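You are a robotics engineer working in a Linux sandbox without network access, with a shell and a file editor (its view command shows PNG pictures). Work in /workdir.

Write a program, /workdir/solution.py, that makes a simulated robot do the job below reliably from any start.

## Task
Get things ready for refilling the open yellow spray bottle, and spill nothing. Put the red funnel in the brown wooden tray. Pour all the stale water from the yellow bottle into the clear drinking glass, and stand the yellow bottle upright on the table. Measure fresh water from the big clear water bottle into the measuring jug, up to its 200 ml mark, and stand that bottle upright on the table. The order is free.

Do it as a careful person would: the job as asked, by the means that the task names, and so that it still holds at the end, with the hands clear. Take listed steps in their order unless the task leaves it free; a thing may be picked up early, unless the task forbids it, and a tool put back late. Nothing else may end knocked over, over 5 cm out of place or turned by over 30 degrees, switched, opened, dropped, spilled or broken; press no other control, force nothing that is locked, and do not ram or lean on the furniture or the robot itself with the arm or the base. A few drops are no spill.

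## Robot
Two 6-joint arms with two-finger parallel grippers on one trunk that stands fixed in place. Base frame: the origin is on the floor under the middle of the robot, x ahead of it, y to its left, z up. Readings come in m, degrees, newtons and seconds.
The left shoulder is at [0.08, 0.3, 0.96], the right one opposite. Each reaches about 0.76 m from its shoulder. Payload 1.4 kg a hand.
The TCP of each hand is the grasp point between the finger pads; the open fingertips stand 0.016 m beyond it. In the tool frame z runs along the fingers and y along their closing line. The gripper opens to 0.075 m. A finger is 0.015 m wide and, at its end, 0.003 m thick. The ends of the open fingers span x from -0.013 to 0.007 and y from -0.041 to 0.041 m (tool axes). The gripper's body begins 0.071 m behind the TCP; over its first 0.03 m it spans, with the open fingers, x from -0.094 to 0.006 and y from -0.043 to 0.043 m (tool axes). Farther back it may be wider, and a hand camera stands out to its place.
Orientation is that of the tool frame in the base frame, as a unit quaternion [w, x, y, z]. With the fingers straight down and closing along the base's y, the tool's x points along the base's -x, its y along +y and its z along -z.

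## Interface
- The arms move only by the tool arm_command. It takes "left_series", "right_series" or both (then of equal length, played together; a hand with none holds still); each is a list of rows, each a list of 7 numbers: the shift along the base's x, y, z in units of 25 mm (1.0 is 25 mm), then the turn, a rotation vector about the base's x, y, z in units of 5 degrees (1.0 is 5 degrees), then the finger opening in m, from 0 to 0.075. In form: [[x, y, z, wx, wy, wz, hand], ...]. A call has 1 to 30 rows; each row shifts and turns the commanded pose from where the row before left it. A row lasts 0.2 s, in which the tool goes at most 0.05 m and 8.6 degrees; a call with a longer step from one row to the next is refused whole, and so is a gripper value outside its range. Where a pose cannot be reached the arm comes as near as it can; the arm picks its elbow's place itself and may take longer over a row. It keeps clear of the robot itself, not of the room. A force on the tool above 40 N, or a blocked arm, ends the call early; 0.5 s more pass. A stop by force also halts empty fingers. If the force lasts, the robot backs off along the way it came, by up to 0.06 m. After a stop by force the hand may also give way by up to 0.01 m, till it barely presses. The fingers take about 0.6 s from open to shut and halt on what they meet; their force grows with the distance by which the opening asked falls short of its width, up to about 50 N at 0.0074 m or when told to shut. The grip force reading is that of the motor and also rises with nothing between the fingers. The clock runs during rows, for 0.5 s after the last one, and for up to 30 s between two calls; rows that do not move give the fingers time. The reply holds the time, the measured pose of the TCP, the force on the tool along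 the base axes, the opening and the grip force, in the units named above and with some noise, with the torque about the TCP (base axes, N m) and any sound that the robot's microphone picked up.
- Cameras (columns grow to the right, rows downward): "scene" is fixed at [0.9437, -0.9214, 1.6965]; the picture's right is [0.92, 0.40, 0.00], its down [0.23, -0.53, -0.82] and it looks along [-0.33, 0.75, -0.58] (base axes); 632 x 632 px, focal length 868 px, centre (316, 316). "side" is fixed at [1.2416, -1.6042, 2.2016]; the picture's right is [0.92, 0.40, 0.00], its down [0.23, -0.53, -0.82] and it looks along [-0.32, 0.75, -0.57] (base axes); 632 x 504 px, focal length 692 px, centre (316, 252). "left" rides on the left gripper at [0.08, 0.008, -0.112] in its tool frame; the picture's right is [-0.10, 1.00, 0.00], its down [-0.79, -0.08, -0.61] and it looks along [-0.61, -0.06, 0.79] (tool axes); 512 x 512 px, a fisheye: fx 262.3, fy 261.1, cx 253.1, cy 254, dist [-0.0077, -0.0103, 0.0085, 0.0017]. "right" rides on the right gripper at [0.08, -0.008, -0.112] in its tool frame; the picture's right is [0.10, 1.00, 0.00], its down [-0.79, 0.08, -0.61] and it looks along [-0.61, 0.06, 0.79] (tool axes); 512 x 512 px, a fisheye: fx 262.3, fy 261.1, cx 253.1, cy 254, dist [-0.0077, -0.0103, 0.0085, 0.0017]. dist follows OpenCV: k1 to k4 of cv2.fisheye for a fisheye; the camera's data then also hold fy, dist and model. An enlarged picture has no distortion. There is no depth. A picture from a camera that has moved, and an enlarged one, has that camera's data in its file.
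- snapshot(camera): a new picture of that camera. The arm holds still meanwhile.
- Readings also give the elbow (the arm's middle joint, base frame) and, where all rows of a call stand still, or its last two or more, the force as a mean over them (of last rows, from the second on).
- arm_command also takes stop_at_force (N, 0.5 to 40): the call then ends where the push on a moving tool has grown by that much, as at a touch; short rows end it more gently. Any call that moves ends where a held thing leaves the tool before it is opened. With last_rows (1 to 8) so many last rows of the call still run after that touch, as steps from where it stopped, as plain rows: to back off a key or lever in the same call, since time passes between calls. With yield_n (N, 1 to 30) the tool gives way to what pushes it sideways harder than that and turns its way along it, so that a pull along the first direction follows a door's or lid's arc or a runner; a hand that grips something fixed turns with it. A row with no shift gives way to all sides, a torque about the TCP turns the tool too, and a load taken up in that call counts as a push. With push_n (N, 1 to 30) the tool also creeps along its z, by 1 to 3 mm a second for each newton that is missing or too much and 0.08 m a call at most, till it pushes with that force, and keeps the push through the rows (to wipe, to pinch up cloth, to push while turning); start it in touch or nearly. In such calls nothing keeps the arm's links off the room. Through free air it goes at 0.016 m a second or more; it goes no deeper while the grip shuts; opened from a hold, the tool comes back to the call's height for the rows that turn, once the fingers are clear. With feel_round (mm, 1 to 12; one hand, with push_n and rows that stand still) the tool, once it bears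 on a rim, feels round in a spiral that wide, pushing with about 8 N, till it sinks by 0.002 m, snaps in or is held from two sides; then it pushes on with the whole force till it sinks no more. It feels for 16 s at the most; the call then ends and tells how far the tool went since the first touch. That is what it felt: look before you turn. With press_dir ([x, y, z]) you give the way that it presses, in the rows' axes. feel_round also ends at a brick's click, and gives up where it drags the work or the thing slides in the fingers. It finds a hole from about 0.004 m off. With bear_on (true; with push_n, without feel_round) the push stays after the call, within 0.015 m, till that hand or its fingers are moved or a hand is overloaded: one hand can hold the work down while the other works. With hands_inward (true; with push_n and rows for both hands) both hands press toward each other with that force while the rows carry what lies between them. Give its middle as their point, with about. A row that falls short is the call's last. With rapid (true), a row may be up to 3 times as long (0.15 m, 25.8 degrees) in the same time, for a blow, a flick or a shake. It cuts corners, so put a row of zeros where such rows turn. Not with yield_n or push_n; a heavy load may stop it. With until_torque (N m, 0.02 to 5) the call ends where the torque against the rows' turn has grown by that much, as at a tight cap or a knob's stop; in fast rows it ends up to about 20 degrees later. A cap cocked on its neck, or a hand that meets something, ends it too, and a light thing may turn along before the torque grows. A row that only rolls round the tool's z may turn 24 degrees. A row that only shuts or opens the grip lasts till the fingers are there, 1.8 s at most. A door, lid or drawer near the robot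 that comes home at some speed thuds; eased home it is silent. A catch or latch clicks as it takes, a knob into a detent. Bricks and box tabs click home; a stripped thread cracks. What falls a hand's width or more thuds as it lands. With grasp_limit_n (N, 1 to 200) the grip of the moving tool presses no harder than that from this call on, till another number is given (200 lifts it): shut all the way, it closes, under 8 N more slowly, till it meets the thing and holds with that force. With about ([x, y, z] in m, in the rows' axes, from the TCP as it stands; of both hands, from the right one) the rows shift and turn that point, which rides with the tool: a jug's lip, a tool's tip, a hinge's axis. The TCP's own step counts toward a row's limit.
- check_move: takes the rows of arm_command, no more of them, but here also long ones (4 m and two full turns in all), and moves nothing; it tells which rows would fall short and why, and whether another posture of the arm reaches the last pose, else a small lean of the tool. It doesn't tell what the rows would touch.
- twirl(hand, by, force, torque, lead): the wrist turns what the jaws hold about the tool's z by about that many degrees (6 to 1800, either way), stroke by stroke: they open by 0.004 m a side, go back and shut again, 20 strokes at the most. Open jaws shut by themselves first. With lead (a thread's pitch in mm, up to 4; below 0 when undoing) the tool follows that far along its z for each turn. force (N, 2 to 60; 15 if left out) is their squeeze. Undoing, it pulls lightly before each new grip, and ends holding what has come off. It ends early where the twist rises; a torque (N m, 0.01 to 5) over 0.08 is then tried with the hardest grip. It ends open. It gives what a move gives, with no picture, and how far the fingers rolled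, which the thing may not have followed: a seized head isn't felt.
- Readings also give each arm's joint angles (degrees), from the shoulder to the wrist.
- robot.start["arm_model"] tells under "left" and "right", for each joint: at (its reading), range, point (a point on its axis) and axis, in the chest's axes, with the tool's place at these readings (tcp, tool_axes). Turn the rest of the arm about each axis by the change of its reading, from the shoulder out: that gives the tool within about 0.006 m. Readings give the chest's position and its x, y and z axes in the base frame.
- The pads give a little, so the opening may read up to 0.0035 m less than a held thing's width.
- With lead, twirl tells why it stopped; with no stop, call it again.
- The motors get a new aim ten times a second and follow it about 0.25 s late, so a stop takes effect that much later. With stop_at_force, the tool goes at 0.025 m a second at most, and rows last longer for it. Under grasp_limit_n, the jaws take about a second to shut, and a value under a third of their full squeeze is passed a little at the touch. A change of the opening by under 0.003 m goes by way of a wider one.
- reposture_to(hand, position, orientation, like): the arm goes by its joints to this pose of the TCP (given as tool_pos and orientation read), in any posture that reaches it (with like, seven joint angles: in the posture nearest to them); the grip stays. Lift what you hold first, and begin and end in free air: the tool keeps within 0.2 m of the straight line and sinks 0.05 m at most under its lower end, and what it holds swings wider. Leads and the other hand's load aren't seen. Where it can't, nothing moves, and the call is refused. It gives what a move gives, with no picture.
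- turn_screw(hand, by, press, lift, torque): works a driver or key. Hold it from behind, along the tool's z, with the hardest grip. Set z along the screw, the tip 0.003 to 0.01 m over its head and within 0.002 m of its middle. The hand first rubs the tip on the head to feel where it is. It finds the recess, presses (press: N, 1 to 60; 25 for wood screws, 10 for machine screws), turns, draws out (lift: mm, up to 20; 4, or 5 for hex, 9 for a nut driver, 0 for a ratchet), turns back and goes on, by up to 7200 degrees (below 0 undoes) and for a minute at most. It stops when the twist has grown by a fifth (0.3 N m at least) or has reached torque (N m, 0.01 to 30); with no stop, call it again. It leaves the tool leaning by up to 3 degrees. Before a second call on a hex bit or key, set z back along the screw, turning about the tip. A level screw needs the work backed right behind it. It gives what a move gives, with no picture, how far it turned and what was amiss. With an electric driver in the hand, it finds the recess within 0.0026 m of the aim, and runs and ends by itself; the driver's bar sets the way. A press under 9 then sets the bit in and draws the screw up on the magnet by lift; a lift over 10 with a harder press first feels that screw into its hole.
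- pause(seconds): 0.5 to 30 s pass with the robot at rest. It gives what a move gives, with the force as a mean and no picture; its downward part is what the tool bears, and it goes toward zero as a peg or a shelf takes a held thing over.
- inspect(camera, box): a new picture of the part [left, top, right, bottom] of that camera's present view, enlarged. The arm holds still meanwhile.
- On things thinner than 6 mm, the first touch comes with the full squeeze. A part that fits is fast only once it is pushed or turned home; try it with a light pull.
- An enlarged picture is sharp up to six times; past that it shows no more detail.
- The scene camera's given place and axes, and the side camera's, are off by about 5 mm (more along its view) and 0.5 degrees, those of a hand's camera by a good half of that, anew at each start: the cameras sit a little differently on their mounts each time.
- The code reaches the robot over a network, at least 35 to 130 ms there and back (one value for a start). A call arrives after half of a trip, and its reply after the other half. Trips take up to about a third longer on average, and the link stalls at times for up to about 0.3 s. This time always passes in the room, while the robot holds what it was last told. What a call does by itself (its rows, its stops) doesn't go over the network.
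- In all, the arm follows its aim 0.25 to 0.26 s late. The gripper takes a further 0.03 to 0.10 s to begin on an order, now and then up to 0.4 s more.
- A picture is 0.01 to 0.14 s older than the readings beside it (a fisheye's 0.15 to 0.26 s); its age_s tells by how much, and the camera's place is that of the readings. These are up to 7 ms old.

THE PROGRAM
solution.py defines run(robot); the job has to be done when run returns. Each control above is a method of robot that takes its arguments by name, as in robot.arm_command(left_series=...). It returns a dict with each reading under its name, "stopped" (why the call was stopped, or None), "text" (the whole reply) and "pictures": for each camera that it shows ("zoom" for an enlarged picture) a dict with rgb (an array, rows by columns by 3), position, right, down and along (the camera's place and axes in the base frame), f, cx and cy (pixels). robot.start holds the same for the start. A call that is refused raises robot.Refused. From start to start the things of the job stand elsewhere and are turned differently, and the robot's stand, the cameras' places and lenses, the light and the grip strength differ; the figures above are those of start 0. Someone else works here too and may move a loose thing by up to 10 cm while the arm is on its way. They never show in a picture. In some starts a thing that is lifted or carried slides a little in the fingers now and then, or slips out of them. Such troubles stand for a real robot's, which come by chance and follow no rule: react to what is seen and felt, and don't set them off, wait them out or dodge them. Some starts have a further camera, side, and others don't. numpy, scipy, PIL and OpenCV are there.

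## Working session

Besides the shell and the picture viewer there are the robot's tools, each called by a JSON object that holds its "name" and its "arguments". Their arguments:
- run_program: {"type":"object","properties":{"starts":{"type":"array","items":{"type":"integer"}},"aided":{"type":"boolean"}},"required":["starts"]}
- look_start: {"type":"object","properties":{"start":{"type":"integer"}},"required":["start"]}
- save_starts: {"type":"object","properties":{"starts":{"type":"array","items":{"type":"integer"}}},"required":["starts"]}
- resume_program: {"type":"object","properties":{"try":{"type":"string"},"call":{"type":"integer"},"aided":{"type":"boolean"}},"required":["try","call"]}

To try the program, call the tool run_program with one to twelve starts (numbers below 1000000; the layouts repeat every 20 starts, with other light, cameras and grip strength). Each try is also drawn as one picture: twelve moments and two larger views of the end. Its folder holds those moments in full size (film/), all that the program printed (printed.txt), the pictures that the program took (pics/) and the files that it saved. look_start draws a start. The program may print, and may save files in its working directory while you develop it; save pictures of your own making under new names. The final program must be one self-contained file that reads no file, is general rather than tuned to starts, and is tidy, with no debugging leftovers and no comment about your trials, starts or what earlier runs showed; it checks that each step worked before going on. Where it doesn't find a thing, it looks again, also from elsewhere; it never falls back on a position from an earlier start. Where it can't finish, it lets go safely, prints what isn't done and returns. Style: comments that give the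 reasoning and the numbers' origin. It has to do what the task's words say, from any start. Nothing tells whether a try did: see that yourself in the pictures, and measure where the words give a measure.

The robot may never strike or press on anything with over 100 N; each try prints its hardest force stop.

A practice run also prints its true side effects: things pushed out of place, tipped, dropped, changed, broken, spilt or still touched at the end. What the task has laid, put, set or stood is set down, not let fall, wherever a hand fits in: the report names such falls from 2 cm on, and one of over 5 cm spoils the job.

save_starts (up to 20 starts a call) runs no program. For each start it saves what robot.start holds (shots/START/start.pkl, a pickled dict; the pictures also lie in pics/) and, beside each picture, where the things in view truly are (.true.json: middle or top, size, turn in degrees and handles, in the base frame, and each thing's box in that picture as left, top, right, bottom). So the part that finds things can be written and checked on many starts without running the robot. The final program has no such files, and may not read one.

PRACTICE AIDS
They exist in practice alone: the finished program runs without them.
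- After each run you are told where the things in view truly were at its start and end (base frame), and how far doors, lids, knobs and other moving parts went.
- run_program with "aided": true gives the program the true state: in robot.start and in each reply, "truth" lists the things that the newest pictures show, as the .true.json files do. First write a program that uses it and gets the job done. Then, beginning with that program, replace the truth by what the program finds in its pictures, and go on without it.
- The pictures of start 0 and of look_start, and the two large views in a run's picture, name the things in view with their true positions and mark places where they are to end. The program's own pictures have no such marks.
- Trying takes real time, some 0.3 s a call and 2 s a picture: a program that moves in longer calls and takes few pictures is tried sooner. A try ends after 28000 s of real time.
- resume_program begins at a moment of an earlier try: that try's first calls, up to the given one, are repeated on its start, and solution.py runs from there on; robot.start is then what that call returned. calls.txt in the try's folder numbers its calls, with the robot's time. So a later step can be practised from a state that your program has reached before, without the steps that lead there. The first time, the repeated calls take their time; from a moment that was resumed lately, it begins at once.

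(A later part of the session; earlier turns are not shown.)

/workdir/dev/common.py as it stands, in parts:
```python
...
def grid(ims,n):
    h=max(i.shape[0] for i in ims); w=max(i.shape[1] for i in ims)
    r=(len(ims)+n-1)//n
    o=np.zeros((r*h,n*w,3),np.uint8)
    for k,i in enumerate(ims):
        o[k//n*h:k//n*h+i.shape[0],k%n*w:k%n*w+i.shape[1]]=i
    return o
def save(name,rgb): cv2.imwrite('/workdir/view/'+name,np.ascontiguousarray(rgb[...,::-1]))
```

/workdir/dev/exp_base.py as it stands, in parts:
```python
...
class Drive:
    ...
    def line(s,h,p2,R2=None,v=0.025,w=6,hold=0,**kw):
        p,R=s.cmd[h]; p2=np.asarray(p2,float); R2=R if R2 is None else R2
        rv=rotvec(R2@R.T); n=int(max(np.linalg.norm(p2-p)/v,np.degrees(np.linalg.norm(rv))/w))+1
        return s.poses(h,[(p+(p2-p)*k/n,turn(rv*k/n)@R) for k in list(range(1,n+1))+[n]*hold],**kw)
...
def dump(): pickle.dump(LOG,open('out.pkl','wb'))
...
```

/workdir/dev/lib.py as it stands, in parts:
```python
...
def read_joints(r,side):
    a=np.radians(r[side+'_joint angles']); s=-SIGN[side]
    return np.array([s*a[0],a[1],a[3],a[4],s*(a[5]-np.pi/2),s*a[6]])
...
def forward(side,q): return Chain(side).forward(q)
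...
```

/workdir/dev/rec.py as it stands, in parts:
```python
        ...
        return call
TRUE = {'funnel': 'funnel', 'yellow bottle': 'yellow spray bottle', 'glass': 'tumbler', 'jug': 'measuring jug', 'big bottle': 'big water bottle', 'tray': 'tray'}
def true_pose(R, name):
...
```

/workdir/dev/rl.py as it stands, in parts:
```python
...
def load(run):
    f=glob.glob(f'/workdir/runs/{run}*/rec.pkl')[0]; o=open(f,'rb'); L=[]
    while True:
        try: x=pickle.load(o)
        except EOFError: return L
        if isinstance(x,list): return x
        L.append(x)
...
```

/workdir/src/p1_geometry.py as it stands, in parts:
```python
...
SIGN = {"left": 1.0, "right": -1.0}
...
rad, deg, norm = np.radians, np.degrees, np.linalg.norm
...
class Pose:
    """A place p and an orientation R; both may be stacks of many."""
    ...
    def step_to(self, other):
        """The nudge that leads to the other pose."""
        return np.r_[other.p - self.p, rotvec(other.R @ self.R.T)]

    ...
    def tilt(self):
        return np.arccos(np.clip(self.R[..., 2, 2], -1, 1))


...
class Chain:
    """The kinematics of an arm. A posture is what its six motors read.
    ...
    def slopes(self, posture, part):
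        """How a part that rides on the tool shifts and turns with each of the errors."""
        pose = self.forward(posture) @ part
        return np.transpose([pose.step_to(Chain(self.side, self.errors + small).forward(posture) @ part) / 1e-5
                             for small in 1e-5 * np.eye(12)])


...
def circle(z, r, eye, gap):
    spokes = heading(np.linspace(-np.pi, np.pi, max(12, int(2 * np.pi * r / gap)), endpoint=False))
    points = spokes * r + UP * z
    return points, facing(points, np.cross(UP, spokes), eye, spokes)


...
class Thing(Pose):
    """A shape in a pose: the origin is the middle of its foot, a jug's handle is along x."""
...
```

```bash
cd /workdir/dev; export OMP_NUM_THREADS=1; cat > lg1.py <<'E'
from rl import *
import sys
np.set_printoptions(precision=1)
L=load('011_start7')
for i in range(248,276):
    e=L[i]; r=e['reply']
    if e['name']!='arm_command': continue
    s=L[i+1]['state']['arms']['left']; 
    q=read_joints(r,'left'); t=np.array(s['told'])
    d=forward('left',q).step_to(forward('left',t))
    print(i,len(e['kw'].get('left_series',[])),r['time'],deg(q),deg(t-q),'%.0f mm %.1f deg'%(norm(d[:3])*1000,deg(norm(d[3:]))),r['left_ft_force'],r['left_gripper_force'],r['stopped'])
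print(L[270]['reply']['text'])
E
python lg1.py
```

```text
249 2 248.1 [-52.7  44.2  99.9 -57.6   0.4  -1.7] [-0.2  0.9 -0.1 -0.5 -0.3 -0.1] 7 mm 0.3 deg [-1.7, 1.7, 1.6] 0.0 None
250 5 250.3 [-52.7  44.2  99.9 -57.7   0.3  -1.7] [-0.2  0.9 -0.1 -0.4 -0.2 -0.1] 8 mm 0.4 deg [-1.8, 4.2, 1.3] 56.7 None
251 3 251.4 [-52.7  43.4  99.6 -55.3   0.4  -1.5] [-0.2 -1.  -0.4  0.4 -0.3 -0.3] 12 mm 1.0 deg [1.0, -1.1, -3.9] 55.4 None
252 4 252.8 [-52.5  40.8  99.3 -48.4   0.5  -1.6] [-0.3 -2.2 -1.1 -2.5 -0.3 -0.4] 44 mm 5.9 deg [-0.3, 0.2, -6.6] 54.8 None
253 5 254.4 [-52.6  38.   98.1 -44.1   0.4  -2. ] [-0.3 -2.9 -1.8 -5.2 -0.1 -0.2] 68 mm 9.9 deg [3.5, -5.7, -7.5] 54.8 None
258 4 256.7 [-52.3  38.1  98.8 -41.3   0.1  -3.9] [ 0.  -2.2 -0.3 -5.  -0.3 -0.7] 47 mm 7.6 deg [1.6, -3.6, -4.2] 55.7 None
260 10 259.4 [-46.9  29.5 111.9 -44.5  -6.1 -30.1] [ 0.  -2.7 -0.8 -6.1 -0.3 -2.3] 59 mm 10.1 deg [3.8, -5.1, -5.8] 54.9 None
262 10 262.1 [-41.5  20.4 124.1 -46.4 -12.4 -57.6] [ 0.  -2.7 -0.8 -6.5  0.1 -3.5] 60 mm 11.2 deg [2.9, -4.9, -6.2] 54.7 None
267 0 263.8 [-41.5  20.3 124.1 -46.4 -12.4 -57.6] [ 0.  -2.6 -0.8 -6.5  0.1 -3.5] 60 mm 11.1 deg [2.3, -4.0, -5.4] 54.5 None
268 3 265.0 [-42.4  20.3 123.6 -45.3 -13.1 -57.9] [-0.2 -2.5 -1.9 -5.4  0.2 -3.6] 64 mm 11.3 deg [-0.5, 1.8, -6.9] 54.9 None
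269 6 266.7 [-42.7  21.9 123.6 -48.2 -12.  -67.1] [-0.1 -1.1 -1.4 -7.   0.6 -4.1] 54 mm 11.1 deg [-2.5, 2.4, -2.3] 55.1 None
270 6 269.0 [-42.6  26.1 124.9 -45.7 -10.6 -73.4] [ -0.1  -2.1  -1.7 -13.    1.1  -7.4] 93 mm 19.5 deg [0.1, -0.6, -1.4] 54.4 stopped in row 6 (left hand): the arm was blocked; the commanded pose is now the measured one
272 5 272.1 [-41.7  22.9 121.7 -45.8 -10.1 -59.1] [-0.9 -2.6  0.8 -0.9 -2.8  0.6] 22 mm 3.3 deg [-1.0, 0.0, -8.0] 55.0 None
273 14 275.7 [-48.   32.   97.6 -35.6   5.9 -21.6] [-3.1 -0.7  3.8 -6.4 -9.4  3.9] 6 mm 8.3 deg [-4.1, 4.5, -3.8] 54.8 None
275 7 277.7 [-51.6  34.4  91.2 -30.2   6.3  -3.5] [ -3.6   0.1   5.4 -11.7 -11.2   5. ] 6 mm 11.1 deg [-2.7, 4.6, -4.7] 54.8 None
time: 269.0
left_tool_pos: [0.4502, -0.0739, 0.9349]
left_orientation: [0.382, -0.264, 0.748, -0.474]
left_ft_force: [0.1, -0.6, -1.4]
left_wrist_torque: [0.32, -0.25, -0.02]
left_gripper_width: 0.0578
left_gripper_force: 54.4
left_joint angles: [42.6, 26.1, 0.0, 124.9, -45.7, 100.6, 73.4]
left_elbow: [0.16, 0.2079, 1.1969]
right_tool_pos: [0.2729, -0.3623, 1.1667]
right_orientation: [0.398, -0.271, 0.859, -0.173]
right_ft_force: [0.0, -0.7, -0.7]
right_wrist_torque: [0.05, 0.01, 0.03]
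right_gripper_width: 0.075
right_gripper_force: 0.0
right_joint angles: [-11.7, -36.1, 0.0, 97.7, 67.1, 85.6, -44.6]
right_elbow: [-0.073, -0.272, 1.1731]
left joints allow a turn about the tool's z of: [190.0, -40.0]
chest position: [-0.0001, -0.0001, 0.9598]
chest axes: [[1.0, 0.0, 0.0], [0.0, 1.0, 0.0], [0.0, 0.0, 1.0]]
stops so far: 1
stopped in row 6 (left hand): the arm was blocked; the commanded pose is now the measured one
```

```bash
cd /workdir/dev; export OMP_NUM_THREADS=1; cat > lg2.py <<'E'
from rl import *
import sys
rows=[]
for run in ['011_start0','011_start3','011_start4','011_start6','011_start7','011_start8']:
    L=load(run); prev={h:read_joints(L[0]['reply'],h) for h in SIGN}; 
    for i in range(1,len(L)-1):
        e=L[i]; r=e['reply']
        if r.get('stopped'): break
        if e['name']!='arm_command': continue
        h='left' if 'left_series' in e['kw'] else 'right'
        s=L[i+1]['state']['arms'][h]; s0=e['state']['arms'][h]
        q=read_joints(r,h); ser=np.array(e['kw'][h+'_series'])
        rest=int((np.abs(ser[:,:6]).sum(1)[::-1].cumsum()<1e-9).sum())
        rows.append(dict(run=run,i=i,h=h,q=q,q0=np.array(s0['read']),told=np.array(s['told']),told0=np.array(s0['told']),load=s0['load'],tag=e['tag'],rest=rest,n=len(ser),w=r[h+'_gripper_width'],F=r[h+'_ft_force'],T=r[h+'_wrist_torque'],poured=e['state']['poured'],wetted=e['state']['wetted'],t=r['time']))
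pickle.dump(rows,open('lag.pkl','wb')); print(len(rows))
E
python lg2.py; cat > lg3.py <<'E'
from rl import *
import matplotlib; matplotlib.use('Agg'); import matplotlib.pyplot as plt
rows=pickle.load(open('lag.pkl','rb'))
def lever(h,q,part):
    return Chain(h).slopes(q,part)[2,:6]
fig,ax=plt.subplots(2,6,figsize=(20,9))
for r in rows:
    if r['rest']<1: continue
    lag=deg(r['told']-r['q']); mv=deg(r['q']-r['q0'])
    col=np.where(mv>.3,'r',np.where(mv<-.3,'b','0.6'))
    if r['load'] is None:
        lv=lever(r['h'],r['q'],Pose((0,0,-.1)))
        for j in range(6): ax[0,j].plot(lv[j] if j else deg(r['q'][0]),lag[j],'.',c=col[j],ms=3)
    elif r['load'][0]=='big bottle' and 'big bottle' not in r['wetted'] and r['tag'].startswith('pour'):
        t=Thing(*r['load']); tilt=deg((forward(r['h'],r['q'])@t).tilt())
        lv=lever(r['h'],r['q'],t@Pose((0,0,np.interp(tilt,[0,55,70,80,90],[.06,.068,.085,.11,.14]))))
        for j in range(6): ax[1,j].plot(lv[j] if j else deg(r['q'][0]),lag[j],'.',c=col[j])
for a in ax.ravel(): a.grid()
plt.tight_layout(); plt.savefig('/workdir/view/a.png',dpi=80)
E
python lg3.py
```

```text
1194Traceback (most recent call last):
  File "/workdir/dev/lg3.py", line 2, in <module>
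    import matplotlib; matplotlib.use('Agg'); import matplotlib.pyplot as plt
    ^^^^^^^^^^^^^^^^^
ModuleNotFoundError: No module named 'matplotlib'
```

```bash
cd /workdir/dev; export OMP_NUM_THREADS=1; cat > plot.py <<'E'
import numpy as np, cv2
COL={'r':(220,0,0),'b':(0,0,220),'g':(0,160,0),'k':(0,0,0),'y':(150,150,150),'m':(200,0,200)}
def scatter(x,y,c,title='',w=330,h=300,r=1,xl=None,yl=None):
    im=np.full((h,w,3),255,np.uint8); x=np.array(x,float); y=np.array(y,float)
    if not len(x): return im
    xl=xl or (x.min()-1e-3,x.max()+1e-3); yl=yl or (y.min()-1e-3,y.max()+1e-3)
    X=lambda v:int(30+(w-36)*(v-xl[0])/(xl[1]-xl[0])); Y=lambda v:int(h-18-(h-36)*(v-yl[0])/(yl[1]-yl[0]))
    def ticks(a,b):
        s=10**np.floor(np.log10((b-a)/3)); s*=next(k for k in (1,2,5,10) if (b-a)/s/k<7); return np.arange(np.ceil(a/s),np.floor(b/s)+1)*s
    for t in ticks(*xl): cv2.line(im,(X(t),18),(X(t),h-18),(225,)*3); cv2.putText(im,'%g'%round(t,6),(X(t)-10,h-4),0,.35,(0,0,0))
    for t in ticks(*yl): cv2.line(im,(30,Y(t)),(w,Y(t)),(225,)*3); cv2.putText(im,'%g'%round(t,6),(1,Y(t)+3),0,.35,(0,0,0))
    for a,b,k in zip(x,y,c): cv2.circle(im,(X(a),Y(b)),r,COL[k],-1)
    cv2.putText(im,title,(34,13),0,.45,(0,0,0)); return im
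E
cat > lg3.py <<'E'
from rl import *
from plot import *
rows=pickle.load(open('lag.pkl','rb'))
def lever(h,q,part):
    return Chain(h).slopes(q,part)[2,:6]
D=[[[] for j in range(6)] for k in range(2)]
for r in rows:
    if r['rest']<1: continue
    lag=deg(r['told']-r['q']); mv=deg(r['q']-r['q0'])
    col=np.where(mv>.3,'r',np.where(mv<-.3,'b','y'))
    if r['load'] is None:
        lv=lever(r['h'],r['q'],Pose((0,0,-.1)))
        for j in range(6): D[0][j].append((lv[j] if j else deg(r['q'][0]),lag[j],col[j]))
    elif r['load'][0]=='big bottle' and r['tag'].startswith('pour'):
        t=Thing(*r['load']); tilt=deg((forward(r['h'],r['q'])@t).tilt())
        lv=lever(r['h'],r['q'],t@Pose((0,0,np.interp(tilt,[0,55,70,80,90],[.06,.068,.085,.11,.14]))))
        for j in range(6): D[1][j].append((lv[j] if j else deg(r['q'][0]),lag[j],col[j]))
save('a.png',np.vstack([np.hstack([scatter(*zip(*D[k][j]),title='%d j%d'%(k,j),w=300,h=380,r=1+k) for j in range(6)]) for k in range(2)]))
E
python lg3.py
```

```text
(no output)
```

View /workdir/view/a.png

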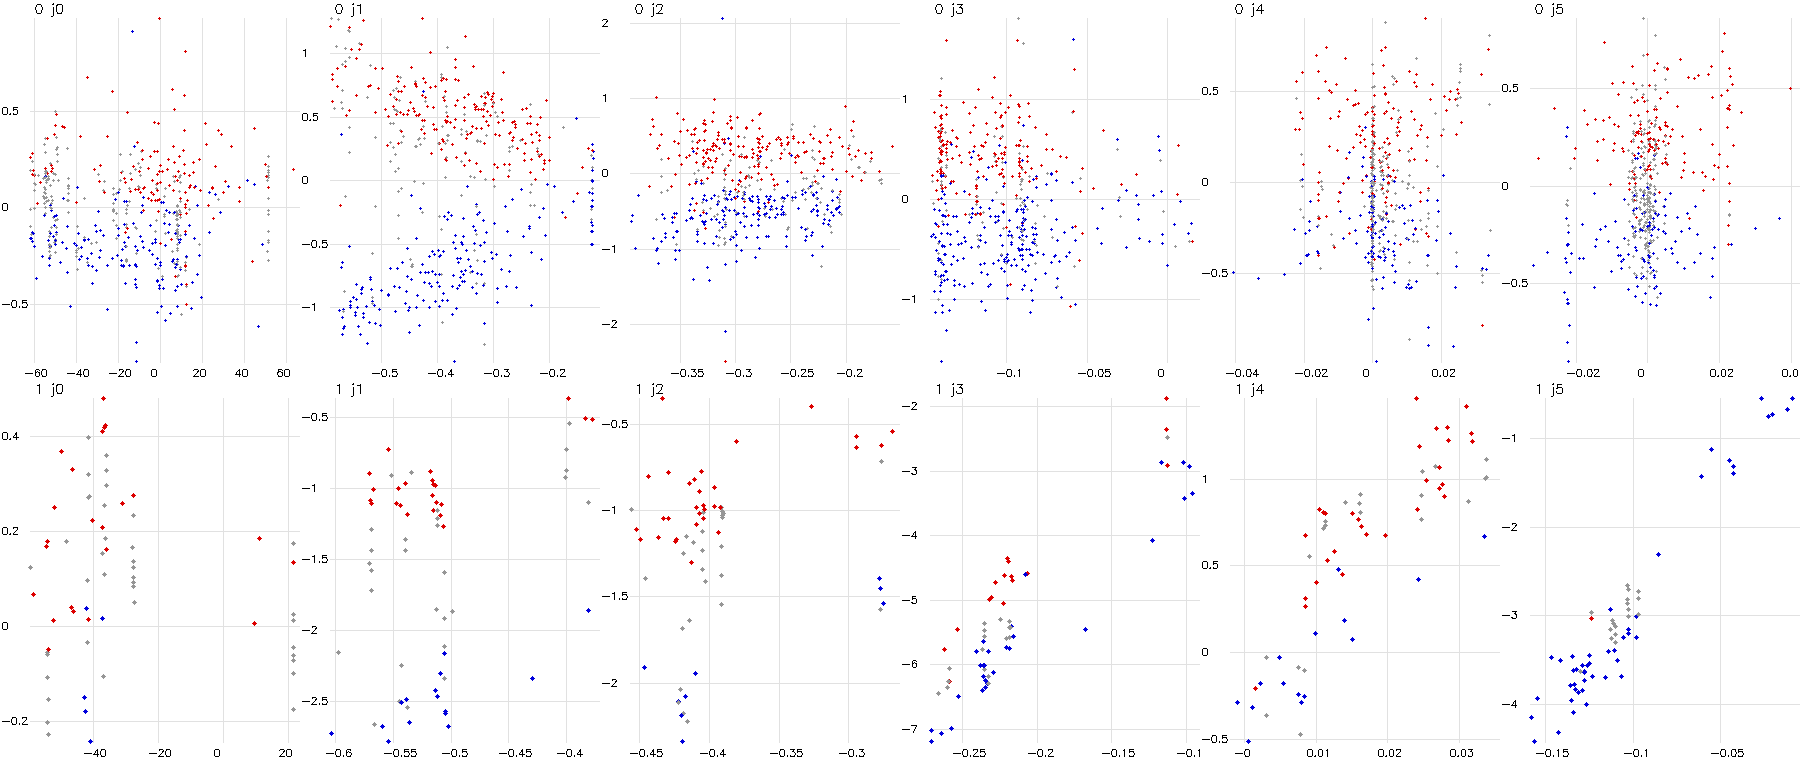

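```bash
cd /workdir/dev; export OMP_NUM_THREADS=1; cat > lg4.py <<'E'
from rl import *
for f in sorted(glob.glob('/workdir/runs/01[01]*/rec.pkl')):
    run=f.split('/')[3]; L=load(run); o=[]; pw={h:.075 for h in SIGN}
    for i,e in enumerate(L):
        r=e['reply']
        for h in SIGN:
            g=r.get(h+'_gripper_force')
            if g is None: continue
            if g>20 and pw[h]<=20: o.append('%s w%.1f F%.1f %s'%(e['tag'][5:9],r[h+'_gripper_width']*1000,max(x['reply'].get(h+'_gripper_force',0) for x in L[i:i+4]),r.get('heard','')))
            pw[h]=g
    print(run,o)
E
python lg4.py; cat /workdir/runs/011_start4/*.txt | grep -i -E "broken|side eff" | head; ls /workdir/runs/011_start4
```

```text
010_start0 ['funn w0.0 F38.6 ', 'yell w59.8 F49.9 ', 'big  w64.1 F46.7 ', 'funn w0.0 F34.0 ', 'funn w0.0 F34.4 ']
010_start1 ['funn w15.2 F56.5 ', 'yell w61.1 F56.3 ', 'big  w61.6 F50.0 ']
010_start2 ['funn w14.9 F56.1 ', 'yell w55.4 F56.4 ', 'big  w61.0 F56.3 ']
011_start0 ['funn w14.2 F50.1 ', 'yell w61.0 F49.9 ', 'big  w63.8 F45.9 ']
011_start3 ['funn w14.6 F59.9 ', 'yell w60.1 F60.4 ', 'big  w61.7 F52.7 ']
011_start4 ['funn w14.6 F60.4 ', 'yell w59.7 F60.9 ', 'big  w56.6 F53.7 crack']
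011_start6 ['funn w14.7 F50.0 ', 'yell w60.2 F50.2 ', 'big  w61.4 F43.5 ']
011_start7 ['funn w14.6 F60.4 ', 'yell w61.0 F60.2 ', 'big  w58.0 F56.7 crack']
011_start8 ['funn w14.7 F54.3 ', 'yell w60.3 F54.2 ', 'big  w61.9 F47.8 ']
calls.txt
film
film.png
log.txt
pics
printed.txt
rec.pkl
solution.py
```

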